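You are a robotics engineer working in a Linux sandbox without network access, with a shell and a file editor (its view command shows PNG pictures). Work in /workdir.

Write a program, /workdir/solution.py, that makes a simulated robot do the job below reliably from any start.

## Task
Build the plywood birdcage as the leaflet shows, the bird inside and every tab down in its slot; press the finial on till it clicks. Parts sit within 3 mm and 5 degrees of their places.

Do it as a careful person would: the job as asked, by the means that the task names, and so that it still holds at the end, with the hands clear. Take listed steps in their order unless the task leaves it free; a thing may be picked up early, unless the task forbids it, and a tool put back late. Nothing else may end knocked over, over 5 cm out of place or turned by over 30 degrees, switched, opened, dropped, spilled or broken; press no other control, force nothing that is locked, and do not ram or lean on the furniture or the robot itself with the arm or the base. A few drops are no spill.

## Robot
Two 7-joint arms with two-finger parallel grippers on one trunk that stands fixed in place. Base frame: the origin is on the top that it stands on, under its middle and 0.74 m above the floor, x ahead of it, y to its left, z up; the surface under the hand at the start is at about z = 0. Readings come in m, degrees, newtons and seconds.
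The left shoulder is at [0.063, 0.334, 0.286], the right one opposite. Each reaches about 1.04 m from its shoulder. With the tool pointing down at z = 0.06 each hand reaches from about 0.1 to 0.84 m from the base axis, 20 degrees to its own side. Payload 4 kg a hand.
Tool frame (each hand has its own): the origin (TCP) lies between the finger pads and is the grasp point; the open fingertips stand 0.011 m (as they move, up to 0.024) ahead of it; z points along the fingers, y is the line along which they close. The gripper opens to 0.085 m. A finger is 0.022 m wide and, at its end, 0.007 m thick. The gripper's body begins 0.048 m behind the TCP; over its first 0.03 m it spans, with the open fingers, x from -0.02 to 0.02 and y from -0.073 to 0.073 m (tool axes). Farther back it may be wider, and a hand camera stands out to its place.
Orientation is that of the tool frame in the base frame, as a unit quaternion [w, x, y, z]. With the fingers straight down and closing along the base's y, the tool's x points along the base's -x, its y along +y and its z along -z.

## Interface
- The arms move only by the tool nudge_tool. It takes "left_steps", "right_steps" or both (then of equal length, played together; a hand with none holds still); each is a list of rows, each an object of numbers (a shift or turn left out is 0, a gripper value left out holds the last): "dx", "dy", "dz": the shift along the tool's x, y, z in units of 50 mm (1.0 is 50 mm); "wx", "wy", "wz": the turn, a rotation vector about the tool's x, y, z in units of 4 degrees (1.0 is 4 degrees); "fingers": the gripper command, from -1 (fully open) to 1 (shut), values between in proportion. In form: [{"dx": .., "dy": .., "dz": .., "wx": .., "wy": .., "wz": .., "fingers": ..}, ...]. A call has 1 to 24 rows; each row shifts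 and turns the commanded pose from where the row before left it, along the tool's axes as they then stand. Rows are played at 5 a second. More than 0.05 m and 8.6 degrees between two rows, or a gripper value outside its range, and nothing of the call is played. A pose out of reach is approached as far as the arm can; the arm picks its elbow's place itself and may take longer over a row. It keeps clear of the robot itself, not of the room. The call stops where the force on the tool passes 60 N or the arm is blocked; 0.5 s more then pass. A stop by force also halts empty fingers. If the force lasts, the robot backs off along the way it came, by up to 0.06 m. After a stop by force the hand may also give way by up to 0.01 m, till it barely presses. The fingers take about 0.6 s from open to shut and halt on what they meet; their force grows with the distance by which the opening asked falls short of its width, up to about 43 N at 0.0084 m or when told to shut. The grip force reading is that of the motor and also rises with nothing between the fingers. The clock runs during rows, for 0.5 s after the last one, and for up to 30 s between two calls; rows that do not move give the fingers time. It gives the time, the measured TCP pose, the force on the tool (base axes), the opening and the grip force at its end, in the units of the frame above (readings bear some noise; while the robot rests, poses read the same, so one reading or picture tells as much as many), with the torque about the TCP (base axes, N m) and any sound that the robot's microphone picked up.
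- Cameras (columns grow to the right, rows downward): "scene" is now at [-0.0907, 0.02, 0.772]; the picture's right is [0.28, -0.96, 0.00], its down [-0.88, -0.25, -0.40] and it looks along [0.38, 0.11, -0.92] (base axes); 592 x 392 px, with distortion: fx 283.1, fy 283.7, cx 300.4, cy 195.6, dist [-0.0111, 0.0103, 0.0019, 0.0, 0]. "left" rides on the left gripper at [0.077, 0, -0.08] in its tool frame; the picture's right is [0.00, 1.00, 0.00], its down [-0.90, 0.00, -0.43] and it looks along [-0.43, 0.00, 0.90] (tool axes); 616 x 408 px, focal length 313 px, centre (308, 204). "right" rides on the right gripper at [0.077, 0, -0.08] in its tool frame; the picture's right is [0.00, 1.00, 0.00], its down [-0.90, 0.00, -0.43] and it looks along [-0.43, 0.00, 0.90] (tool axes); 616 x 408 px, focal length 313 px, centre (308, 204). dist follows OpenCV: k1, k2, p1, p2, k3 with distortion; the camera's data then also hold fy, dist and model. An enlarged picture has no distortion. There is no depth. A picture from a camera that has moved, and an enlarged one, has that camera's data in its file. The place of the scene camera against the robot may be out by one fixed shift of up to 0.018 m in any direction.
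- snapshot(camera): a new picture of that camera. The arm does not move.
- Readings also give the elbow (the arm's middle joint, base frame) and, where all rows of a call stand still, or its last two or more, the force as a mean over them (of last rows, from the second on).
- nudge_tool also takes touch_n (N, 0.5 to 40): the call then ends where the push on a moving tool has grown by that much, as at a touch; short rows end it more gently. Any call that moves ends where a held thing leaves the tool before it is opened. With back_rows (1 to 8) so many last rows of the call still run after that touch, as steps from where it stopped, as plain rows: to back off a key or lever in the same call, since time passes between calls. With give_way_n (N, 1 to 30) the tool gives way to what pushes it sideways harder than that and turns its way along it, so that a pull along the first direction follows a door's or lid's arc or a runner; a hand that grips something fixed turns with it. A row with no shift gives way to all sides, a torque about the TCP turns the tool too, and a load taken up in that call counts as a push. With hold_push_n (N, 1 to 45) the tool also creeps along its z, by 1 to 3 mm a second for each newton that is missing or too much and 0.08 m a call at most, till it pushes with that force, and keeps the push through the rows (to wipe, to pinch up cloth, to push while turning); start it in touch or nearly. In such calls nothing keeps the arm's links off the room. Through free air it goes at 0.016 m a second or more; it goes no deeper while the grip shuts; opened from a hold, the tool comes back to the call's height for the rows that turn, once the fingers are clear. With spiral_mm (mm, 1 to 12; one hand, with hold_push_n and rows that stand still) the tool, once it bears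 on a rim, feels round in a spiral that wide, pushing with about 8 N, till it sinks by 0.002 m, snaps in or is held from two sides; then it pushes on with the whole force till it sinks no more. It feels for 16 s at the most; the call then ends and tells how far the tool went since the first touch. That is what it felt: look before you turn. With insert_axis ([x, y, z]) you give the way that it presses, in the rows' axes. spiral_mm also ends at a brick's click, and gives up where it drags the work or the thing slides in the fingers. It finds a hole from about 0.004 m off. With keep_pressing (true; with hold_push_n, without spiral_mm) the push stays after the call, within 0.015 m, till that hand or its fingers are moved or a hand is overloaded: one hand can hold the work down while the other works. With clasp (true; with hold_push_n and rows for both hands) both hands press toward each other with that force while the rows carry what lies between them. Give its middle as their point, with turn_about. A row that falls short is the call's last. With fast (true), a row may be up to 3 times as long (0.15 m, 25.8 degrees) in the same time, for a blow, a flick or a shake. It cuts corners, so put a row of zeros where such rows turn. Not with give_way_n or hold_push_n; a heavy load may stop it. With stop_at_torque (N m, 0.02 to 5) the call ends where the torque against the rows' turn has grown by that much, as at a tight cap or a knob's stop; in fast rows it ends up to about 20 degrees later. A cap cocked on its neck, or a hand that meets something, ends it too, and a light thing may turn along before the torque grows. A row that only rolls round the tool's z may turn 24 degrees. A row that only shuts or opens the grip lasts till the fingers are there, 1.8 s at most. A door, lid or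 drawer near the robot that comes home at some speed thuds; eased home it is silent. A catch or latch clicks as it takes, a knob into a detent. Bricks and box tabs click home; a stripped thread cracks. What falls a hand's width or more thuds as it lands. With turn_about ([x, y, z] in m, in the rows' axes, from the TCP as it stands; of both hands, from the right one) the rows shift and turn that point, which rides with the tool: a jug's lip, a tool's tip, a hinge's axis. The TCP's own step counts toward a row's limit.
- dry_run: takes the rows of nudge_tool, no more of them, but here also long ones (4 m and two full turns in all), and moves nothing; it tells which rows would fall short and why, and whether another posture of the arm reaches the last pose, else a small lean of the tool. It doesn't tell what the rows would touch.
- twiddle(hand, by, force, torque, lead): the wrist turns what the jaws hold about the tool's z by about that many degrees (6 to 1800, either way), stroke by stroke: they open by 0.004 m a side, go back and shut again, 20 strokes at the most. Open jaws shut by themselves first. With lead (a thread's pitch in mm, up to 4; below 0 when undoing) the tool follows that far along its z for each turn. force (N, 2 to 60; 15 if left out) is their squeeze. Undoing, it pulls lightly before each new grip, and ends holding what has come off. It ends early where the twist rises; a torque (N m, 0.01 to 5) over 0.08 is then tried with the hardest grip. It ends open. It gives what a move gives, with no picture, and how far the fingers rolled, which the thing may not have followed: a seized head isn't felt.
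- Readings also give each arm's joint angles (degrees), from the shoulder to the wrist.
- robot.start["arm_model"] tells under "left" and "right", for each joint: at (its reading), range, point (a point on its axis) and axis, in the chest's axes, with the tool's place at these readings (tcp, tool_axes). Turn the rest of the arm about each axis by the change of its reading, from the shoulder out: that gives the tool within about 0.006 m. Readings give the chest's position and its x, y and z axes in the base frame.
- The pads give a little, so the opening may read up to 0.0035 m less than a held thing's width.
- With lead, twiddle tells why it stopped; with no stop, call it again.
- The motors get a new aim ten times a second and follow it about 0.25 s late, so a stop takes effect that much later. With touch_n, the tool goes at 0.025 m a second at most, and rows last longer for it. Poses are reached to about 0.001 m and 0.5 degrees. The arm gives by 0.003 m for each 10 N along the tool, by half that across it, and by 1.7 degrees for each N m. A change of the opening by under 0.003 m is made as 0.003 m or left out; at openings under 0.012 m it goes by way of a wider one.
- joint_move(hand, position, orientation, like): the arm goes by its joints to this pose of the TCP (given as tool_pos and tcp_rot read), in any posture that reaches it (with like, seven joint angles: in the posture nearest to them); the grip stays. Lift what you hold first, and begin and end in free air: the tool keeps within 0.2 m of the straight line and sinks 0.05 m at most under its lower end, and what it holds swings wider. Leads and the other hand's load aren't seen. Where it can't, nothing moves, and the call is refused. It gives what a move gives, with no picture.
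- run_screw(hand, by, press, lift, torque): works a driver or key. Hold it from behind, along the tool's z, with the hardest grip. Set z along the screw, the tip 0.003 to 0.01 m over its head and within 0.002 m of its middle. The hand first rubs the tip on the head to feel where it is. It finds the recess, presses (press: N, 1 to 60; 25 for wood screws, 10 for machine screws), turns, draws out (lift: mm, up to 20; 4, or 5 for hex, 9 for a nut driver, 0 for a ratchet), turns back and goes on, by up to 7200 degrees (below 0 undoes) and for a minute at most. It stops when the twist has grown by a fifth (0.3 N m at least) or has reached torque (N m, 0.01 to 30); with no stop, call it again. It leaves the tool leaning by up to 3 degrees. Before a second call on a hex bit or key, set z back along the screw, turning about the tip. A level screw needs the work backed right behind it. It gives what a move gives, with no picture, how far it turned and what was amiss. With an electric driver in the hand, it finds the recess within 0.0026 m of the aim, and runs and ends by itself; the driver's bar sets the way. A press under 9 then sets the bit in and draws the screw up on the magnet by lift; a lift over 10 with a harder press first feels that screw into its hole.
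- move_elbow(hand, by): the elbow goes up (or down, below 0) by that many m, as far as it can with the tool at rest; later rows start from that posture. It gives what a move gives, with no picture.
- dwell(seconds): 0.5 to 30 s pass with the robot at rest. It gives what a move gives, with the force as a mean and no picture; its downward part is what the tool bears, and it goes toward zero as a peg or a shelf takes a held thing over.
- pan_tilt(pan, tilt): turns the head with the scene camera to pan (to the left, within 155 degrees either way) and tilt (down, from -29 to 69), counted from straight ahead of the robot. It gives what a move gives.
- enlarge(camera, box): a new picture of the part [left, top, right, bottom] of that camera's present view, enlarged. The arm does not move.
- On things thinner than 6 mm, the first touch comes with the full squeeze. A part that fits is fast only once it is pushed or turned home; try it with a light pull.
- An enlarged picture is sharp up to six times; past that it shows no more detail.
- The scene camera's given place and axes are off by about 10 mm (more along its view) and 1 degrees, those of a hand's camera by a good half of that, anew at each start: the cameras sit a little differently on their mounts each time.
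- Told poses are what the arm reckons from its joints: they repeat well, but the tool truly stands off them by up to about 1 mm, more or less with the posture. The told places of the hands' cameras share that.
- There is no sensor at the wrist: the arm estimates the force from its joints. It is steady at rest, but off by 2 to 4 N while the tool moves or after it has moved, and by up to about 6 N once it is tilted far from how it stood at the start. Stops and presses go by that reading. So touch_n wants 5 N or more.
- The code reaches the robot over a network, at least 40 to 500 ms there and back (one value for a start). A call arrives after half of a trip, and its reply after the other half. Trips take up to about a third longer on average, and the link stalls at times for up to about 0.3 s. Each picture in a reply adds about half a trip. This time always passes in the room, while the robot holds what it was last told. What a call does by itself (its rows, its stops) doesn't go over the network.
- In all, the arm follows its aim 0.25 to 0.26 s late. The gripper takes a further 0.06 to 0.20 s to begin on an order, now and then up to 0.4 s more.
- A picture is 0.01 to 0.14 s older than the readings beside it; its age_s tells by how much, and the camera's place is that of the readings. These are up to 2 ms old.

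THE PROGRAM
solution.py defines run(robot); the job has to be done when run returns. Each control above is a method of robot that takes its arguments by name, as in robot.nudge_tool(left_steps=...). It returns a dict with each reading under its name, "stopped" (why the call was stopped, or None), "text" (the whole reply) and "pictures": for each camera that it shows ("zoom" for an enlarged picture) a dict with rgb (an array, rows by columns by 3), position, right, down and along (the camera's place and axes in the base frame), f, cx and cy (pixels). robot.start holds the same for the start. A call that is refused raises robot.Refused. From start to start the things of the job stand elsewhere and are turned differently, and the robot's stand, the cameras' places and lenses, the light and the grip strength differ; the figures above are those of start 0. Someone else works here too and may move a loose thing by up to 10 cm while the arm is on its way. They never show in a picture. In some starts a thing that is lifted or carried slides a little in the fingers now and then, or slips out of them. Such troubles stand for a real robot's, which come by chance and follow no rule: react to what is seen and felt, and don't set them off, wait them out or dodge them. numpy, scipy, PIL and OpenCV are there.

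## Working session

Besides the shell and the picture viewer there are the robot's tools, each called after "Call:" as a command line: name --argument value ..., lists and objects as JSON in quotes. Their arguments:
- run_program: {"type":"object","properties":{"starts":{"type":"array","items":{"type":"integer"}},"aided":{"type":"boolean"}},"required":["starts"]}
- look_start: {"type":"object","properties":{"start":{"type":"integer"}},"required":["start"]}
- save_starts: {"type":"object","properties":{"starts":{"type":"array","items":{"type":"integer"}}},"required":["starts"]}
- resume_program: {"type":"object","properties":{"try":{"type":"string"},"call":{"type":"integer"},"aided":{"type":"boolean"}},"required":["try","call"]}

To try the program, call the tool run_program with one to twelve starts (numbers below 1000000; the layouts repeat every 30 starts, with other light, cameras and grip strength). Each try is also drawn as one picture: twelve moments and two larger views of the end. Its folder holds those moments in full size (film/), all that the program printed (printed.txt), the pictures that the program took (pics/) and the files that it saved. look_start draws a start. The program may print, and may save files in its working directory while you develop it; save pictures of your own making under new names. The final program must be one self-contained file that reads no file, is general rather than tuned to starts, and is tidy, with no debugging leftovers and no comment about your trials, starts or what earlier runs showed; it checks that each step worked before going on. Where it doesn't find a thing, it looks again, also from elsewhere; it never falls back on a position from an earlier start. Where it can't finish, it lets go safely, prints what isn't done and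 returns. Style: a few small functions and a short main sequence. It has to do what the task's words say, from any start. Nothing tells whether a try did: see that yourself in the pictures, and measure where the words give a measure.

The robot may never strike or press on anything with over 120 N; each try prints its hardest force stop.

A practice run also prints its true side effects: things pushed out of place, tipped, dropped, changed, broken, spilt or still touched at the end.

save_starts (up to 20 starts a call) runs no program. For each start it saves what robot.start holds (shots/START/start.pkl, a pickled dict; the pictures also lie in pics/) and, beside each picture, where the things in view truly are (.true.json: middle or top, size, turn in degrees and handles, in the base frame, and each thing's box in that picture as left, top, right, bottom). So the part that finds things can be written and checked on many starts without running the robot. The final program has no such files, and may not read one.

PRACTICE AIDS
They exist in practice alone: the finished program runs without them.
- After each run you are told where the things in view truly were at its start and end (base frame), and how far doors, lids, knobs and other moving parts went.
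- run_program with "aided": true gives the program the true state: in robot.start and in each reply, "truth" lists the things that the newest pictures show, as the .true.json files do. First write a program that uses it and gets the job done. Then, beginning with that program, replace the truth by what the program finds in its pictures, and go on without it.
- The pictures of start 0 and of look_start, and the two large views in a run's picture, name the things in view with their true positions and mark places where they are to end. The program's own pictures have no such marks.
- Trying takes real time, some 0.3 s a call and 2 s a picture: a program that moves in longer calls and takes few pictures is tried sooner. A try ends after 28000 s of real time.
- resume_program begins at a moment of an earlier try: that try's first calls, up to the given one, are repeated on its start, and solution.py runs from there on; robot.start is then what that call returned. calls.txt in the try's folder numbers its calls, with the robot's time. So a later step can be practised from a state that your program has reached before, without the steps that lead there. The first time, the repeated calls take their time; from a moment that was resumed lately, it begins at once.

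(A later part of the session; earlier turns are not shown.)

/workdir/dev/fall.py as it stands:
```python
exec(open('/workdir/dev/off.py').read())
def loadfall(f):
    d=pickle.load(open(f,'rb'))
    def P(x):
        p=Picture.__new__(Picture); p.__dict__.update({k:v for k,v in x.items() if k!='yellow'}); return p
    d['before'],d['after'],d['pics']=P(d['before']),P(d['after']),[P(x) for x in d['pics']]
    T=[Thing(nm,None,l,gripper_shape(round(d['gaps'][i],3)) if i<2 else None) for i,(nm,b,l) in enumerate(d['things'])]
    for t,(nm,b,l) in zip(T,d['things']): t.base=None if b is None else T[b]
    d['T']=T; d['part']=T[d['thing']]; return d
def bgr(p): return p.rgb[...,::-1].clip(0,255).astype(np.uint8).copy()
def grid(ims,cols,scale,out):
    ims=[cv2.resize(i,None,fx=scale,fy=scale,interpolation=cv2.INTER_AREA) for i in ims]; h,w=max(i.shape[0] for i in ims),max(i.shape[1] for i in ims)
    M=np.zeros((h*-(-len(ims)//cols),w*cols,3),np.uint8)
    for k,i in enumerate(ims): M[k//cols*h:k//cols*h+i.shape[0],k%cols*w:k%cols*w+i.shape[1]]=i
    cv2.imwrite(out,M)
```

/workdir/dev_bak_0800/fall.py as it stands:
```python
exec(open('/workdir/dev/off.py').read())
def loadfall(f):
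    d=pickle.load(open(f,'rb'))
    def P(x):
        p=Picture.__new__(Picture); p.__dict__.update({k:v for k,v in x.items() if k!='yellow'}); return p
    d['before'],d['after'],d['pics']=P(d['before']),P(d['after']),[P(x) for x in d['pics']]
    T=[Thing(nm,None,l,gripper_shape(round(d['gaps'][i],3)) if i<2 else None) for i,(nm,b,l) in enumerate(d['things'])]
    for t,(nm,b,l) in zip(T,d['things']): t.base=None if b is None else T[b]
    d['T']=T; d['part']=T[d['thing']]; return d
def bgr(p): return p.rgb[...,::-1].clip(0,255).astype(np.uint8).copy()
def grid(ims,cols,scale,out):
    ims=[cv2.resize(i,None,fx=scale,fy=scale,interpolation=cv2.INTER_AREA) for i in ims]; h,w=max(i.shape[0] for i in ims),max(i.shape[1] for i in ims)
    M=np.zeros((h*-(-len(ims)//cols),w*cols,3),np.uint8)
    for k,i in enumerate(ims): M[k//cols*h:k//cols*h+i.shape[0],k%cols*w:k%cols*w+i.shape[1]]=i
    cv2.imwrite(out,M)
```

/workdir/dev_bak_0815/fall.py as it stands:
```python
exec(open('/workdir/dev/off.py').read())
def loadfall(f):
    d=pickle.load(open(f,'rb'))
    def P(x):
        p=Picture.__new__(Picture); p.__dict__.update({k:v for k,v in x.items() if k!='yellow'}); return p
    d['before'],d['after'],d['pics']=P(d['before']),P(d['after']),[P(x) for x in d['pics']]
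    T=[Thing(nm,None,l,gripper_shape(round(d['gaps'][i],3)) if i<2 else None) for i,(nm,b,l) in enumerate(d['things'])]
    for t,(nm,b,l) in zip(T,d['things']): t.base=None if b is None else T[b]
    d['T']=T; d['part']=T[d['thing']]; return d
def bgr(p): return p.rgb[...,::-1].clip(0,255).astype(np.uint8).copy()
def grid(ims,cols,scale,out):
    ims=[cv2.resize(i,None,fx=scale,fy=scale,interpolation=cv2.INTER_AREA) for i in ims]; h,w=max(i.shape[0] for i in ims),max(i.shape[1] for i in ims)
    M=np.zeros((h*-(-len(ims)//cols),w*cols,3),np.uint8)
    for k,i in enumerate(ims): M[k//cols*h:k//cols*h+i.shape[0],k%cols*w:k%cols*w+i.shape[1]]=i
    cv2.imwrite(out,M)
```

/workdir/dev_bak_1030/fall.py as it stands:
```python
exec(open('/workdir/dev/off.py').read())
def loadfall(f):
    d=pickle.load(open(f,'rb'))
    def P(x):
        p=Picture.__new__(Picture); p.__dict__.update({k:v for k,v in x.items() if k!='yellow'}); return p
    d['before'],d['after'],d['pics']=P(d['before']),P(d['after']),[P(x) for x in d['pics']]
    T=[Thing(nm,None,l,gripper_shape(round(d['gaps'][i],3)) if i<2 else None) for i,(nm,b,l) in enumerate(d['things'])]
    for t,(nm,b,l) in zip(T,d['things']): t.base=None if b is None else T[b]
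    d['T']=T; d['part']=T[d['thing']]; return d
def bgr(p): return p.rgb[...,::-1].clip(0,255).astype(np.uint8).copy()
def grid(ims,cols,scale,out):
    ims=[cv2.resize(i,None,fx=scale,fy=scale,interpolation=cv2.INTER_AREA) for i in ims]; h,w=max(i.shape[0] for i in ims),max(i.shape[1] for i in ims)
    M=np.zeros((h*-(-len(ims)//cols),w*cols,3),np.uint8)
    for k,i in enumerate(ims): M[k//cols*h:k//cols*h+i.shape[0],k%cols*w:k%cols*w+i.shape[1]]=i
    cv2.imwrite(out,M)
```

```bash
cd /workdir; cat dev/hook.py dev/main.py dev/mk.sh dev/lg.sh dev/ovm.py dev/off.py dev/t31.py; ls runs | tail -20
```

```text
# ================================================================ development hooks (not in the final program)
import sys as _sys, pickle as _pickle, time as _time, os as _os, copyreg as _copyreg
_LOG = open('log.txt', 'w', buffering=1) if 'OFFLINE' not in globals() else _sys.stdout
_TR = open('trace.txt', 'w', buffering=1) if 'OFFLINE' not in globals() else _sys.stdout
_S = dict(calls=0, pic=0, cell=None, clock=0, truth=None, depth=0, ov={})
def _log(*a): print('%3d %5.0f' % (_S['calls'], _S['clock']), '  ' * _S['depth'], *a, file=_LOG)
def _v(v): return '[' + ' '.join('%.2f' % x for x in v) + ']'
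def _a(T): return _v(amount(T) / spread(1, 1, 1, 1, 1, 1))
def _p(T): return _v(np.r_[T[:3, 3] * 1000, Rotation.from_matrix(T[:3, :3]).as_euler('xyz', degrees=True)])
def _overlay(pic, things, wanted):
    im = np.clip(pic.rgb[..., ::-1], 0, 255).astype(np.uint8).copy() if pic.n not in _S['ov'] else _S['ov'][pic.n]
    pts, along, step = visible_edges(pic, things, wanted)
    if len(pts):
        at, across = edge_pixels(pic, apply(inv(pic.pose), pts), along @ pic.pose[:3, :3])
        for u, o in zip(at, find_edges(pic.showing(wanted[0]), at, across, step, 2.5)):
            cv2.circle(im, (int(u[0]*16), int(u[1]*16)), 10, (0,255,0) if abs(o) < 1.2 else (0,0,255), -1, cv2.LINE_AA, 4)
    _S['ov'] = {pic.n: im}
    cv2.imwrite('ov%03d.jpg' % pic.n, im)
class _Over(Exception): pass
_call = Cell.call
def _call2(self, control, **kw):
    if _S['clock'] > _S.get('limit', 1600): raise _Over
    _S['calls'] += 1; _S['cell'] = self
    r = _call(self, control, **kw)
    _S['clock'] = r.get('clock', _S['clock']); _S['truth'] = r.get('truth', _S['truth'])
    if control != 'enlarge':
        side = kw.get('hand') or ('left' if 'left_steps' in kw else 'right'); h = self.hands[side == 'right']
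        print(_S['calls'], '%.1f' % _S['clock'], control[:5], side[0], len(kw.get(side + '_steps', [])), _p(h.pose), np.degrees(h.angles).round().astype(int).tolist(), 'elb', r.get(side + '_elbow'), 'F', r.get(side + '_contact_force'), 'gap', h.gap, str(r.get('stopped') or '')[:60], file=_TR)
    extra = [l for l in r['text'].split('\n') if not l.startswith(('left', 'right', 'clock', 'chest', 'head pan', 'hardest', 'stops so'))] if control != 'enlarge' else []
    if [l for l in extra if 'changed by as much' not in l]: _log('!', control, ' | '.join(l[:130] for l in extra if 'changed by as much' not in l), [r.get(h + '_contact_force') for h in ('left', 'right') if h + '_steps' in kw], [k for k in r if k.startswith('sound')])
    return r
Cell.call = _call2
_picture = Cell.picture
def _picture2(self, *a):
    pic = _picture(self, *a); pic.n = _S['calls']; cv2.imwrite('ov%03d.jpg' % pic.n, pic.rgb[..., ::-1].astype(np.uint8)); return pic
Cell.picture = _picture2
def _dump(pic, things, thing, name):
    if getattr(pic, 'dumped', 0) < 4:
        pic.dumped = getattr(pic, 'dumped', 0) + 1; cv2.imwrite('raw%03d.png' % pic.n, pic.rgb[..., ::-1].astype(np.uint8)) if pic.dumped == 1 else 0
        _pickle.dump(dict(pic={k: v for k, v in pic.__dict__.items() if k != 'rgb'}, thing=things.index(thing), gaps=[h.gap for h in _S['cell'].hands],
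                          things=[(t.name, things.index(t.base) if t.base else None, t.local) for t in things]), open('st%03d_%d.pkl' % (pic.n, pic.dumped), 'wb'))
_scan, _fit = scan, fit
def scan(pic, things, thing, span, tolerance, frame=None, wanted=None):
    _dump(pic, things, thing, 'scan'); b = thing.pose; r = _scan(pic, things, thing, span, tolerance, frame, wanted)
    _S['last'] = pic, things, wanted or [t for t in things if t.rides_on(thing)]
    if not _S.get('quiet'): _log('scan', thing.name, '%.2f' % r, _a(inv(b) @ thing.pose))
    return r
def fit(pic, things, thing, slack, reach=2 * MM, frame=None, wanted=None):
    _dump(pic, things, thing, 'fit'); b = thing.pose; r = _fit(pic, things, thing, slack, reach, frame, wanted)
    if not _S.get('quiet'):
        _log('fit ', thing.name, '%.2f' % r, _a(inv(b) @ thing.pose), '->', _p(thing.pose)); _overlay(pic, things, wanted or [t for t in things if t.rides_on(thing)])
    return r
_best_of = best_of
def best_of(thing, guesses, judge, least=0.0):
    q = _S.get('quiet'); _S['quiet'] = 1; L = []; b = thing.pose; _S['last'] = None
    r = _best_of(thing, guesses, lambda: (L.append(judge()), L[-1])[1], least); _S['quiet'] = q
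    _log('best', thing.name, _v(sorted(L)[::-1][:4]), 'moved %.1f' % (1000 * norm((b - thing.pose)[:3, 3])), _p(thing.pose))
    if _S['last']: _overlay(*_S['last'])
    return r
_NAMES = {'door': 'cage door', 'side': 'cage side', 'bird': 'yellow bird', 'finial': 'yellow finial', 'plinth': 'cage plinth'}
def _truth(part):
    L = [t for t in _S['truth'] or [] if t['name'] == _NAMES.get(part.name, part.name)]
    if not L: return ''
    c = apply(part.pose, (part.shape.low + part.shape.high) / 2); t = min(L, key=lambda t: norm(t['centre'] - c))
    return 'TRUE %s-est %s yaw %s tilt %s' % (part.name, _v((t['centre'] - c) * 1000), t.get('yaw'), t.get('tilt'))
def _wrap(name, after=None):
    if name not in globals(): return
    f = globals()[name]
    def g(*a, **k):
        _log(name, *[x.name if isinstance(x, Thing) else x.part.name if isinstance(x, Job) else x.side if isinstance(x, Hand) else x for x in a if isinstance(x, (Thing, Job, Hand, int, float, tuple))])
        _S['depth'] += 1; c = _S['calls']
        try: r = f(*a, **k)
        except Trouble as e: _log('TROUBLE', e); raise
        finally: _S['depth'] -= 1
        if after: _log('  =', after(r, *a), 'calls', _S['calls'] - c)
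        return r
    globals()[name] = g
def _wrap1(name, after):
    f = globals()[name]
    def g(*a, **k):
        c = _S['calls']; r = f(*a, **k); _log(name, after(r, *a), k or '', 'calls', _S['calls'] - c); return r
    globals()[name] = g
_J = lambda h: np.degrees(h.angles).round().astype(int).tolist()
_wrap('calibrate', lambda r, cell, hand, pl: _a(hand.mount) + _p(pl.pose) + _truth(pl))
_kind = lambda job: 'job' if job.how is HANDLING[job.part.name] else 'raise' if job.how is RAISING[job.part.name] else 'lay%d' % LAYING[job.part.name].index(job.how)
_wrap1('plan', lambda r, cell, job, *a: '%s %s %s k%s seat %s on %s' % (_kind(job), job.part.name, job.hand.side, job.tried[-1][2], _p(job.seat.pose), job.base and job.base.name) if r else _kind(job) + ' NONE')
_wrap1('changes', lambda r, cell, job: str([p[:2].round(3).tolist() for p in r]))
_wrap('grasp', lambda r, job: 'gap %s inhand %s J %s %s' % (job.hand.gap, _a(job.part.local @ job.grip), _J(job.hand), _truth(job.part)))
_wrap1('settle', lambda r, job, height, off: str(off) + _a(inv(job.goal(height)) @ job.part.pose))
_wrap1('lower', lambda r, job, height, force: '%s %s %s %s' % (force, _a(inv(job.goal()) @ job.part.pose), job.hand.cell.reply[job.hand.side + '_contact_force'], _truth(job.part)))
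for _n in ('measure_plate', 'measure_finial', 'measure_raised'): _wrap1(_n, lambda r, cell, job: 'inhand %s J %s %s' % (_a(job.part.local @ job.grip), _J(job.hand), _truth(job.part)))
_wrap1('carry', lambda r, cell, job, goal: 'at ' + _p(job.hand.pose))
_wrap1('let_go', lambda r, job, seat: _truth(job.part))
_wrap1('sits_right', lambda r, cell, job: str(r) + _truth(job.part))
for _n in ('pick', 'insert', 'spot_finial', 'regroup', 'regrip', 'set_down', 'search', 'press', 'withdraw'): _wrap(_n)

def _save(cell, jobs, k):
    T = cell.things; ix = lambda t: T.index(t) if t else None
    _pickle.dump(dict(calls=_S['calls'], k=k, things=[(t.name, ix(t.base), t.local) for t in T],
                      start=_S['start'], corr=[h.mount for h in cell.hands], scene=cell.correction, clutter=cell.clutter,
                      working=cell.hands.index(cell.working)), open('job%d.pkl' % k, 'wb'))
    _log('SAVED job', k, 'at call', _S['calls'])
def _load(robot, path):
    d = _pickle.load(open(path, 'rb')); now = robot.start
    class R: start = d['start']
    cell = Cell(R); cell.robot = robot; _S.update(calls=d['calls'], start=d['start'], cell=cell)
    cell.reply = now if 'left_tool_pos' in now else robot.dwell(seconds=0.5)
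    for h, c in zip(cell.hands, d['corr']): h.mount = c; h.update()
    jobs = unpack(cell)
    for t, (name, b, local) in list(zip(cell.things, d['things']))[2:]: t.base, t.local = None if b is None else cell.things[b], local
    cell.correction, cell.clutter, cell.working = d['scene'], d['clutter'], cell.hands[d['working']]
    return cell, jobs, d['k']


def run(robot):
    if RESUME:
        cell, jobs, first = _load(robot, RESUME)
    else:
        _S['start'] = robot.start
        cell, first = Cell(robot), 0
        jobs = unpack(cell)
        survey(cell)
    try:
            if first <= k < LAST:
                _save(cell, jobs, k)
                persist(cell, put_in, job)
        print('ALL DONE', cell.clicked)
    except Trouble as e:
        print('FAILED', job.part.name, e)
    except _Over:
        return print('OVER TIME', job.part.name)
    _S['limit'] = 1e9
    withdraw(cell)
#!/bin/bash
# usage: mk.sh [resume pickle] [last]
cd /workdir; cat dev/s1.py dev/s2.py dev/s3.py dev/hook.py dev/main.py > solution.py
if [ -n "$1" ] && [ "$1" != "-" ]; then echo "RESUME = '/workdir/$1'" >> solution.py; else echo "RESUME = None" >> solution.py; fi
echo "LAST = ${2:-9}" >> solution.py; python3 -m py_compile solution.py
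#!/bin/bash
# lg.sh RUNDIR FROM TO [pattern to drop]
awk -v a=$2 -v b=$3 '$1>=a && $1<=b' $1/log.txt | grep -vE "${4:-scan (plinth|stand|board)|settle (left|right)|check_grip|SAVED|changed \[}" | sed -e 's/  */ /g; s/\([[ ]\)-\?0\.00\b/\10/g' | cut -c1-210
import sys,cv2,glob
exec(open('/workdir/dev/fall.py').read().split('\n',1)[1])
import numpy as np
R=sys.argv[1]; ims=[]
for n in sys.argv[2:]:
    im=cv2.imread(f'/workdir/runs/{R}/ov{int(n):03d}.jpg')
    if im is None: print('no',n); continue
    cv2.putText(im,n,(8,25),0,.8,(255,0,0),2); ims.append(im)
grid(ims,3 if len(ims)>4 else 2,0.85 if len(ims)>4 else 1,'/tmp/m.png')
import sys,pickle,time,json,glob
for f in('s1','s2','s3','ov'): exec(open(f'/workdir/dev/{f}.py').read())
def A(T): return (amount(T)/spread(1,1,1,1,1,1)).round(2).tolist()
sys.path.insert(0,'/workdir/dev'); from mont import mont
def load(R,n,k=1):
    R=glob.glob(f'/workdir/runs/{R:03d}_*')[0] if isinstance(R,int) else f'/workdir/runs/{R}'
    d=pickle.load(open(f'{R}/st{n:03d}_{k}.pkl','rb'))
    pic=Picture.__new__(Picture); pic.__dict__.update({k:v for k,v in d['pic'].items() if k!='yellow'}); pic.rgb=cv2.imread(f'{R}/raw{n:03d}.png')[...,::-1].astype(np.float32).copy()
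    T=[Thing(nm,None,l,gripper_shape(round(d['gaps'][i],3)) if i<2 else None) for i,(nm,b,l) in enumerate(d['things'])]
    for t,(nm,b,l) in zip(T,d['things']): t.base=None if b is None else T[b]
    return pic,T,T[d['thing']]
import sys; sys.argv=['x']; __name__='t'
exec(open('/workdir/dev/t5.py').read())
def loadjob(path):
    d=pickle.load(open(path,'rb')); r=R(); r.start=d['start']; cell=Cell(r); jobs=unpack(cell)
    for t,(name,b,local) in list(zip(cell.things,d['things']))[2:]: t.base,t.local=None if b is None else cell.things[b],local
    cell.clutter=d['clutter']; return cell,jobs
036_start24
036_start3
037_start3
038_start0
039_start0
039_start21
039_start24
039_start3
040_start1
040_start13
040_start16
040_start2
040_start21
040_start24
040_start4
040_start5
040_start6
040_start7
040_start8
040_start9
```

```bash
cd /workdir; dev/lg.sh runs/040_start4 305 400 | head -120; awk '$1>=312 && $1<=398' runs/040_start4/trace.txt | cut -c1-200
```

```text
305 628 lower 7 [-0.37 43.40 7.13 0.16 0.07 0.12] [1.5, -1.2, 0.5] TRUE spiked arch-est [0.67 0.35 -1.79] yaw -139.0 tilt 0 calls 1
307 630 best plinth [0.76] moved 0.8 [353.11 60.43 0.16 0 -0.01 -48.72]
307 630 fit spiked arch 0.75 [0 0.22 0 0 0 0.01] -> [352.52 61.37 145.52 -0.04 -0.15 -138.62]
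307 630 measure_plate inhand [0.27 0.21 1.32 0 -0.05 -0.01] J [15, 24, -34, 104, 15, 57, -96] TRUE spiked arch-est [0.42 -0.40 0.48] yaw -139.0 tilt 0 {'afresh': False} calls 4
309 633 settle (0, 0)[0.59 0.24 -0.13 -0.04 -0.16 0.10] calls 1
310 634 settle (0, 0)[0.16 -0.30 0.05 -0.15 -0.11 0.10] calls 1
311 636 lower 7 [-0.19 0.25 -0.43 -0.04 -0.15 0.06] [-0.6, -0.3, 0.9] TRUE spiked arch-est [0.53 0.59 0.28] yaw -139.0 tilt 0 calls 1
313 639 let_go TRUE spiked arch-est [0.90 0.56 -0.16] yaw -139.0 tilt 0 calls 2
315 640 best plinth [0.71] moved 0.4 [353.46 60.53 0.30 -0.03 0.01 -48.61]
315 640 scan spiked arch 0.90 [0 0 0 0 0 0]
315 640 fit spiked arch 0.96 [-0.37 0.03 0.15 0.02 -0.05 0.07] -> [353.82 60.78 114.46 0.01 -0.08 -138.54]
315 640 sits_right TrueTRUE spiked arch-est [0.46 0.44 -0.30] yaw -139.0 tilt 0 calls 2
317 646 search finial
320 654 best finial [0.94 0.80 0.75 0.63] moved 12.7 [459.73 1.60 11.10 180.00 77.95 178.45]
320 654 plan job NONE calls 0
320 654 plan raise NONE calls 0
320 654 plan lay0 finial left k2 seat [455.38 9.32 11.09 -180.00 78.00 60.00] on None calls 0
320 654 pick finial
326 678 best finial [0.95 0.93] moved 1.2 [458.94 2.49 11.10 180.00 77.90 178.82]
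327 680 grasp finial
332 688 = gap 0.0172 inhand [1.87 0 -1.52 0 0.07 0] J [30, 57, -4, 65, -7, 75, 151] TRUE finial-est [0.41 -0.75 0.70] yaw 52.0 tilt 102 calls 5
332 688 set_down finial finial
335 701 carry at [447.20 -6.30 123.20 179.87 -19.85 59.82] calls 3
339 711 let_go TRUE finial-est [0.42 -0.54 -0.20] yaw -67.0 tilt 102 calls 2
339 711 search finial
344 727 best finial [0.92 0.92 0.71 0.66] moved 0.8 [456.19 9.19 11.08 180.00 77.95 61.70]
344 727 plan job NONE calls 0
344 727 plan raise finial left k5 seat [490.00 0 4.00 0 0 30.00] on None calls 0
344 727 pick finial
353 760 best finial [0.97 0.88] moved 1.3 [455.11 8.41 11.13 -179.99 77.95 61.74]
355 762 grasp finial
360 770 = gap 0.0176 inhand [-1.65 0 -1.33 0 0.42 0] J [48, 58, -20, 75, 47, 78, 33] TRUE finial-est [-0.45 -0.88 0.76] yaw -63.0 tilt 101 calls 5
360 770 set_down finial finial
362 779 carry at [474.10 -9.60 289.80 179.78 -66.24 30.04] calls 2
368 798 let_go TRUE finial-est [0 0 -3.90] yaw -166.0 tilt 0 calls 3
368 798 search finial
374 816 best finial [0.89 0.83 0.67 0.65] moved 4.2 [491.10 -0.28 -0.01 -0.01 0.17 -4.06]
374 816 plan job finial right k0 seat [353.55 60.57 162.30 -0.03 -0.02 -108.61] on spiked arch calls 0
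374 816 pick finial
378 832 best finial [0.95] moved 0.6 [491.28 0.25 -0.01 0 -0.08 -95.46]
379 833 grasp finial
382 838 = gap 0.0172 inhand [-0.48 0 0.55 0 -0.08 0] J [29, 48, -16, 84, 15, 50, 36] TRUE finial-est [-0.55 0.09 1.31] yaw -168.0 tilt 1 calls 3
382 838 insert finial
383 842 carry at [353.40 62.20 260.30 179.79 0.29 71.29] calls 1
384 842 best plinth [0.45 0.45] moved 0.5 [353.37 61.02 0.02 0.03 -0.03 -48.60]
386 846 best plinth [0.47] moved 3.8 [350.50 58.86 1.38 0 -0.02 -48.78]
386 846 fit spiked arch 0.72 [-0.12 -0.11 0 0 0 0] -> [350.48 59.05 115.38 0.02 0 -138.78]
386 846 scan finial 0.88 [0 0 1.00 0 0 0]
386 846 measure_finial inhand [-0.48 0 -0.45 0 -0.08 0] J [42, 30, -18, 84, 9, 67, 10] TRUE finial-est [0.15 0.94 0.72] yaw 179.0 tilt 1 {'afresh': False} calls 2
393 854 settle (0, 0)[-0.07 -0.33 -0.40 0.13 0.53 0.22] calls 6
394 856 lower 7 [0.82 0.20 4.01 0.17 -0.21 -0.35] [-0.6, 0.9, 2.7] TRUE finial-est [-2.36 -5.30 2.71] yaw 175.0 tilt 52 calls 1
396 858 let_go TRUE finial-est [-41.46 4.93 -145.28] yaw 154.0 tilt 0 calls 2
396 858 press finial
312 637.6 nudge l 1 [366.90 72.30 160.90 -179.96 0.11 41.37] [17, 26, -32, 107, 17, 52, -98] elb [0.238, 0.283, 0.664] F [-0.4, -0.3, 0.5] gap 0.018 
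313 639.1 nudge l 3 [366.70 72.70 205.80 -179.96 0.11 41.37] [15, 22, -33, 103, 14, 59, -95] elb [0.213, 0.2951, 0.6761] F [-0.8, -3.6, -1.5] gap 0.018 
314 640.5 nudge l 3 [412.60 18.80 230.10 -179.72 -0.23 40.86] [22, 29, -31, 87, 16, 69, -96] elb [0.2521, 0.2609, 0.6538] F [-0.1, -0.6, -2.0] gap 0.018 
316 646.5 nudge l 18 [314.80 632.60 332.50 179.69 0.15 50.05] [-49, 12, 1, 88, -1, 80, 0] elb [0.1121, 0.3988, 0.698] F [-0.3, -1.8, -1.0] gap 0.018 
318 652.5 nudge l 19 [482.10 -6.30 257.90 -179.93 0.15 -39.88] [21, 38, -35, 68, 21, 80, -13] elb [0.302, 0.245, 0.6189] F [-1.6, -1.3, -1.6] gap 0.018 
319 654.4 move_ l 0 [482.00 -6.50 257.80 -179.93 0.15 -39.88] [33, 34, -9, 68, 6, 78, -2] elb [0.2598, 0.2049, 0.6338] F [-0.3, -1.7, -0.6] gap 0.018 
321 661.2 nudge l 1 [481.70 -7.30 257.70 -179.93 0.15 -39.88] [34, 34, -10, 68, 6, 78, -3] elb [0.2599, 0.2038, 0.6341] F [-0.6, -0.5, -0.5] gap 0.0319 
322 664.4 nudge l 12 [486.10 -3.70 261.00 170.50 -1.79 -106.50] [24, 43, -26, 56, 11, 92, 61] elb [0.3231, 0.2191, 0.595] F [0.8, -1.1, 0.1] gap 0.0319 
323 667.6 nudge l 12 [491.90 1.10 263.30 -179.76 -20.16 177.98] [19, 54, -43, 41, 19, 107, 134] elb [0.3827, 0.2271, 0.5359] F [0.1, -3.2, 0.8] gap 0.0319 
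324 669.9 move_ l 0 [491.70 1.00 263.30 -179.82 -20.03 178.34] [30, 49, -4, 42, -8, 106, 148] elb [0.337, 0.1751, 0.5622] F [-1.0, -1.2, -0.8] gap 0.0319 
325 678.4 nudge l 5 [491.20 0.40 70.20 -179.80 -20.03 178.22] [30, 58, -4, 61, -7, 79, 152] elb [0.372, 0.158, 0.51] F [0.6, -1.2, 1.3] gap 0.0319 
327 680.2 nudge l 1 [489.60 1.80 66.10 179.73 -20.04 178.88] [30, 58, -4, 61, -7, 78, 151] elb [0.3711, 0.157, 0.51] F [0.7, -1.1, -1.1] gap 0.0319 
328 682.6 nudge l 6 [475.10 2.40 27.60 -179.89 -20.17 178.70] [30, 59, -5, 66, -7, 72, 151] elb [0.377, 0.155, 0.5001] F [-2.4, -2.0, 0.9] gap 0.0319 
329 683.9 nudge l 3 [475.60 2.40 25.50 -179.89 -20.15 178.70] [31, 60, -3, 66, -8, 72, 152] elb [0.375, 0.1501, 0.4991] F [-1.9, -1.5, 3.4] gap 0.0319 
330 685.3 nudge l 1 [476.60 2.10 26.30 -179.91 -20.03 178.82] [31, 60, -3, 66, -8, 72, 152] elb [0.3748, 0.15, 0.4999] F [0.1, -2.0, 5.0] gap 0.0172 
331 686.9 nudge l 4 [475.50 3.10 54.00 -179.91 -20.15 178.82] [30, 57, -4, 66, -8, 75, 152] elb [0.3682, 0.156, 0.5141] F [-1.5, -1.0, -1.7] gap 0.0172 
332 687.9 nudge l 1 [476.70 1.70 56.40 -179.91 -20.15 178.82] [30, 57, -4, 65, -7, 75, 151] elb [0.3671, 0.1558, 0.5141] F [-1.2, -1.4, -0.5] gap 0.0172 
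333 693.2 nudge l 22 [461.20 -2.10 121.40 -179.72 14.59 -61.42] [58, 51, 32, 70, -17, 78, 34] elb [0.24, 0.056, 0.5499] F [0.6, -1.5, -0.8] gap 0.0172 
334 698.1 nudge l 21 [447.00 -5.50 123.70 179.81 -19.95 59.83] [86, 59, 70, 84, -36, 70, -77] elb [0.0959, -0.033, 0.496] F [-0.9, -0.8, 1.3] gap 0.0172 
335 700.8 move_ l 0 [447.20 -6.30 123.20 179.87 -19.85 59.82] [65, 44, 23, 83, 4, 61, -109] elb [0.1891, 0.0671, 0.588] F [-0.4, -0.5, -0.6] gap 0.0172 
336 704.4 nudge l 4 [446.00 -5.60 51.10 -179.94 -19.87 60.20] [65, 50, 23, 86, 2, 53, -110] elb [0.204, 0.0382, 0.5531] F [-0.9, -0.1, -1.1] gap 0.0172 
337 707.9 nudge l 12 [447.10 -6.20 26.70 -179.94 -19.87 60.20] [64, 53, 22, 86, 1, 50, -111] elb [0.21, 0.0291, 0.538] F [-0.4, -1.8, 0.7] gap 0.0172 stopped in row 12 (left hand): the force on the to
338 709.5 nudge l 1 [447.20 -6.20 26.60 -179.94 -19.87 60.20] [64, 53, 22, 86, 1, 50, -111] elb [0.21, 0.0291, 0.538] F [0.0, -1.9, 0.0] gap 0.0323 
339 710.9 nudge l 3 [440.00 -18.90 69.00 179.88 -19.90 60.33] [66, 49, 23, 84, 2, 56, -111] elb [0.195, 0.0391, 0.5591] F [-0.1, -2.1, -0.8] gap 0.0323 
340 716.3 nudge l 23 [318.60 633.30 335.90 -179.90 -0.05 49.69] [-9, 16, 54, 89, -13, 82, 14] elb [0.175, 0.3569, 0.69] F [-1.6, -2.5, -0.5] gap 0.0323 
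341 719.7 joint l 0 [315.80 633.40 333.20 -179.91 0.46 50.16] [-50, 12, 0, 88, 0, 80, 0] elb [0.1139, 0.4022, 0.697] F [-1.2, -1.0, -0.4] gap 0.0323 
342 725.1 nudge r 19 [464.00 9.80 261.10 -179.96 0.11 39.73] [21, 36, -35, 70, 20, 79, -15] elb [0.2909, -0.2463, 0.6271] F [0.2, -0.3, 0.5] gap 0.0851 
343 727.0 move_ r 0 [463.80 9.60 260.90 180.00 0.00 39.73] [34, 32, -11, 71, 6, 77, -5] elb [0.2489, -0.2088, 0.6422] F [0.1, 0.0, -0.8] gap 0.0851 
345 735.1 nudge r 19 [319.90 -632.10 331.70 179.90 0.21 -49.65] [-25, 13, 31, 89, -7, 80, 7] elb [0.146, -0.377, 0.695] F [-0.5, -0.7, 1.3] gap 0.0851 
346 736.8 nudge r 1 [316.30 -634.00 333.30 -179.70 -0.11 -50.05] [-26, 13, 32, 89, -7, 80, 7] elb [0.1431, -0.3771, 0.696] F [-0.1, 0.3, -1.0] gap 0.0851 
347 739.3 joint r 0 [316.70 -633.40 333.70 -179.99 0.26 -50.05] [-49, 12, 1, 88, 0, 80, 0] elb [0.1142, -0.4, 0.6969] F [0.6, 0.5, -1.2] gap 0.0851 
348 740.2 nudge l 1 [315.80 633.10 333.60 180.00 0.00 50.05] [-50, 12, 1, 88, 0, 80, 0] elb [0.1131, 0.3999, 0.6969] F [0.4, -1.9, -0.2] gap 0.0323 
349 744.9 nudge l 19 [375.20 300.50 301.50 -171.57 15.47 -34.07] [-9, 13, -33, 98, 18, 86, 8] elb [0.1509, 0.3511, 0.6959] F [0.3, -1.1, -2.1] gap 0.0323 
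350 749.3 nudge l 18 [436.00 -29.90 269.70 179.98 35.02 -118.06] [44, 48, -39, 59, 52, 108, 43] elb [0.2889, 0.118, 0.568] F [0.1, -0.9, -1.6] gap 0.0323 
351 750.8 move_ l 0 [436.20 -29.70 269.60 -179.84 34.97 -117.84] [50, 45, -24, 59, 43, 103, 48] elb [0.2569, 0.107, 0.583] F [-1.5, -0.3, -2.0] gap 0.0323 
352 759.8 nudge l 5 [433.90 -31.70 64.70 -179.85 35.02 -118.37] [50, 59, -21, 73, 46, 81, 33] elb [0.2929, 0.0581, 0.506] F [-2.3, -0.8, -0.1] gap 0.0323 
354 761.5 nudge l 1 [435.00 -28.20 60.80 179.66 34.79 -118.16] [50, 59, -21, 73, 46, 80, 33] elb [0.2969, 0.059, 0.5049] F [2.3, -0.3, -0.2] gap 0.0323 
355 762.5 nudge l 1 [434.50 -28.80 60.80 -179.72 35.05 -118.50] [50, 59, -21, 73, 46, 80, 33] elb [0.294, 0.0581, 0.5062] F [1.4, -0.7, -1.5] gap 0.0323 
356 764.9 nudge l 6 [446.40 -8.70 27.40 179.41 35.43 -118.45] [48, 61, -20, 75, 48, 76, 32] elb [0.308, 0.059, 0.491] F [-0.1, -0.9, -1.3] gap 0.0323 
357 766.3 nudge l 3 [446.50 -9.30 25.20 179.52 35.37 -118.41] [48, 61, -20, 75, 48, 76, 32] elb [0.308, 0.058, 0.489] F [-2.5, -0.2, 0.0] gap 0.0323 
358 767.4 nudge l 1 [447.20 -10.20 26.00 179.91 35.48 -118.23] [49, 61, -20, 75, 48, 76, 31] elb [0.3078, 0.0579, 0.4901] F [0.9, -3.2, 1.1] gap 0.0176 
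359 769.0 nudge l 4 [446.40 -8.80 54.50 179.52 35.37 -118.41] [48, 58, -20, 76, 47, 78, 33] elb [0.303, 0.0669, 0.508] F [0.3, -0.6, 0.5] gap 0.0176 
360 770.0 nudge l 1 [447.30 -9.90 55.00 -179.84 35.61 -118.14] [48, 58, -20, 75, 47, 78, 33] elb [0.3011, 0.0658, 0.508] F [-1.1, -0.7, -1.2] gap 0.0176 
361 774.5 nudge l 18 [459.40 -9.20 279.50 -129.57 8.17 -47.46] [62, 43, -6, 70, 48, 95, -24] elb [0.198, 0.08, 0.5952] F [-0.8, -2.1, -2.0] gap 0.0176 
362 778.7 nudge l 17 [474.10 -9.60 289.80 179.78 -66.24 30.04] [79, 39, 14, 90, 59, 76, -126] elb [0.1148, 0.0679, 0.6103] F [0.5, -1.3, -1.9] gap 0.0176 
363 789.2 nudge l 13 [473.70 -9.00 45.30 179.40 -66.79 30.80] [79, 67, 14, 91, 61, 64, -152] elb [0.1391, -0.0487, 0.4511] F [-1.9, -2.0, -2.7] gap 0.0176 
364 792.4 nudge l 12 [474.10 -8.50 22.90 -179.00 -66.63 28.88] [79, 69, 14, 90, 62, 63, -152] elb [0.1409, -0.0559, 0.433] F [-1.2, -1.6, -2.0] gap 0.0176 stopped in row 12 (left hand): the force on t
365 793.8 nudge l 3 [474.50 -8.90 20.30 179.34 -65.43 30.18] [79, 69, 14, 90, 62, 61, -153] elb [0.1429, -0.0538, 0.4361] F [0.8, 2.5, 8.0] gap 0.0176 
366 795.4 nudge l 1 [474.40 -9.10 20.30 179.36 -65.17 30.26] [79, 69, 14, 90, 62, 61, -153] elb [0.1429, -0.054, 0.4369] F [1.2, -0.1, -1.3] gap 0.0323 
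367 796.8 nudge l 3 [437.50 -29.90 34.10 179.88 -66.58 30.18] [82, 68, 12, 88, 58, 67, -151] elb [0.117, -0.0571, 0.4399] F [0.7, -2.9, -2.2] gap 0.0323 
368 797.8 nudge l 1 [439.40 -29.60 39.30 179.66 -65.30 29.94] [82, 67, 12, 89, 58, 66, -151] elb [0.1201, -0.052, 0.451] F [0.8, -0.9, -0.1] gap 0.0323 
369 801.5 nudge l 14 [395.20 203.10 303.80 -148.62 -31.78 31.55] [56, 24, 11, 93, 30, 91, -92] elb [0.1612, 0.1901, 0.6689] F [0.3, -2.4, -0.5] gap 0.0323 
370 805.6 nudge l 13 [316.60 631.50 333.60 -179.90 -0.05 49.90] [-19, 13, 39, 89, -8, 81, 9] elb [0.15, 0.3691, 0.6951] F [1.2, -1.6, -0.9] gap 0.0323 
371 809.1 joint l 0 [315.60 632.90 333.40 -179.74 0.01 49.90] [-50, 12, 0, 88, 0, 80, 0] elb [0.1121, 0.4, 0.6979] F [1.4, -1.4, -0.9] gap 0.0323 
372 814.5 nudge r 19 [505.90 12.60 260.00 179.89 0.04 39.88] [22, 41, -33, 62, 21, 83, -11] elb [0.3142, -0.2341, 0.607] F [-1.3, 2.0, 0.0] gap 0.0851 
373 816.5 move_ r 0 [506.10 12.30 259.40 179.89 0.04 39.88] [34, 37, -8, 63, 5, 80, -1] elb [0.2747, -0.1939, 0.6212] F [-0.9, 1.1, 1.2] gap 0.0851 
375 820.7 nudge r 1 [505.90 13.10 259.20 179.89 0.04 39.88] [34, 37, -8, 63, 5, 80, -1] elb [0.2747, -0.1939, 0.6212] F [-0.3, 1.0, 1.0] gap 0.0319 
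376 823.4 nudge r 9 [491.00 0.10 260.10 -179.92 -0.08 86.19] [27, 36, -19, 67, 11, 79, 41] elb [0.2781, -0.223, 0.629] F [0.2, 0.6, 0.7] gap 0.0319 
377 831.8 nudge r 5 [490.80 -0.90 69.90 -179.51 0.02 86.03] [28, 47, -16, 83, 15, 52, 38] elb [0.3347, -0.192, 0.5728] F [-0.1, 1.2, 0.5] gap 0.0319 
379 833.3 nudge r 1 [490.80 -0.10 64.60 -179.84 0.01 84.49] [28, 48, -16, 84, 15, 51, 36] elb [0.3341, -0.1879, 0.5719] F [0.5, 2.1, -1.6] gap 0.0319 
380 835.7 nudge r 5 [492.00 0.70 25.70 -180.00 0.00 84.49] [29, 51, -15, 85, 16, 46, 35] elb [0.348, -0.1771, 0.5509] F [0.7, 1.5, 0.5] gap 0.0319 
381 836.9 nudge r 1 [492.00 0.70 25.60 -180.00 0.00 84.49] [29, 51, -15, 85, 16, 46, 35] elb [0.348, -0.1771, 0.5509] F [0.9, 1.3, 0.5] gap 0.0172 
382 838.5 nudge r 4 [491.60 0.40 55.40 -180.00 0.00 84.49] [29, 48, -16, 84, 15, 50, 36] elb [0.3378, -0.1861, 0.567] F [-0.3, -0.2, 0.1] gap 0.0172 
383 841.7 nudge r 12 [353.40 62.20 260.30 179.79 0.29 71.29] [42, 28, -18, 80, 9, 74, 11] elb [0.21, -0.2021, 0.658] F [0.7, -0.4, 0.1] gap 0.0172 
385 845.9 nudge r 2 [353.00 61.50 223.00 -179.97 -0.16 71.45] [42, 30, -18, 84, 9, 67, 10] elb [0.2181, -0.1962, 0.6519] F [-0.4, 0.2, 1.5] gap 0.0172 
387 847.9 nudge r 1 [351.30 60.60 204.60 -179.97 -0.16 71.45] [42, 30, -17, 87, 10, 64, 10] elb [0.2208, -0.192, 0.6491] F [0.4, 1.1, 0.6] gap 0.0172 
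388 848.8 nudge r 1 [350.10 58.70 202.60 179.87 -0.19 71.45] [42, 30, -17, 87, 10, 64, 10] elb [0.2201, -0.193, 0.65] F [1.1, 1.5, 1.6] gap 0.0172 
389 849.8 nudge r 1 [350.10 59.90 202.50 179.96 -0.25 71.45] [42, 30, -18, 87, 10, 64, 10] elb [0.2211, -0.1931, 0.6501] F [-0.7, -0.2, 5.3] gap 0.0172 
390 850.8 nudge r 1 [351.30 59.70 202.70 179.96 -0.25 71.45] [42, 30, -18, 87, 10, 64, 10] elb [0.221, -0.1931, 0.6491] F [-1.4, -0.3, 6.9] gap 0.0172 
391 851.8 nudge r 1 [351.40 59.70 202.50 179.89 -0.35 71.45] [42, 30, -18, 87, 10, 63, 10] elb [0.2212, -0.193, 0.6501] F [-1.1, 0.3, 10.4] gap 0.0172 
392 852.7 nudge r 1 [350.90 60.10 202.30 179.76 -0.53 71.29] [42, 30, -17, 88, 10, 63, 10] elb [0.2199, -0.1931, 0.6501] F [-0.2, 0.9, 11.9] gap 0.0172 
393 853.9 nudge r 1 [350.20 59.50 200.60 179.85 -0.60 71.45] [42, 30, -17, 88, 10, 63, 10] elb [0.22, -0.1941, 0.65] F [0.4, 1.2, 12.0] gap 0.0176 
394 855.8 nudge r 8 [350.50 58.80 192.00 179.81 0.13 70.88] [42, 31, -17, 88, 10, 62, 9] elb [0.2231, -0.1891, 0.6472] F [-0.6, 0.9, 2.7] gap 0.0176 stopped in row 6 (right hand): the force on the too
395 857.0 nudge r 1 [349.40 58.80 191.90 179.65 0.11 70.88] [42, 31, -17, 88, 10, 62, 9] elb [0.2231, -0.1891, 0.6472] F [-0.6, 0.8, 1.6] gap 0.0319 
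396 858.4 nudge r 3 [349.10 58.70 237.20 179.68 -0.05 70.88] [42, 28, -18, 84, 9, 69, 10] elb [0.2111, -0.201, 0.6569] F [0.2, 0.9, -0.6] gap 0.0319 
397 859.5 nudge r 1 [350.70 59.00 230.10 -179.71 0.21 71.36] [42, 29, -18, 84, 9, 69, 11] elb [0.2151, -0.1989, 0.6541] F [-0.5, -0.2, 0.9] gap 0.0319 
398 860.8 nudge r 1 [350.70 58.90 229.90 -179.87 0.19 71.36] [42, 29, -18, 84, 9, 69, 11] elb [0.2151, -0.1989, 0.6541] F [-0.3, -0.1, 1.2] gap 0.0 
```

```bash
cd /workdir; for f in runs/040_start4/ov3[1-9]*.jpg; do basename $f; done | tr '\n' ' '; python3 dev/ovm.py 040_start4 315 317 320 344 374 384 386
```

```text
ov315.jpg ov317.jpg ov320.jpg ov326.jpg ov344.jpg ov353.jpg ov374.jpg ov378.jpg ov384.jpg ov386.jpg 
```

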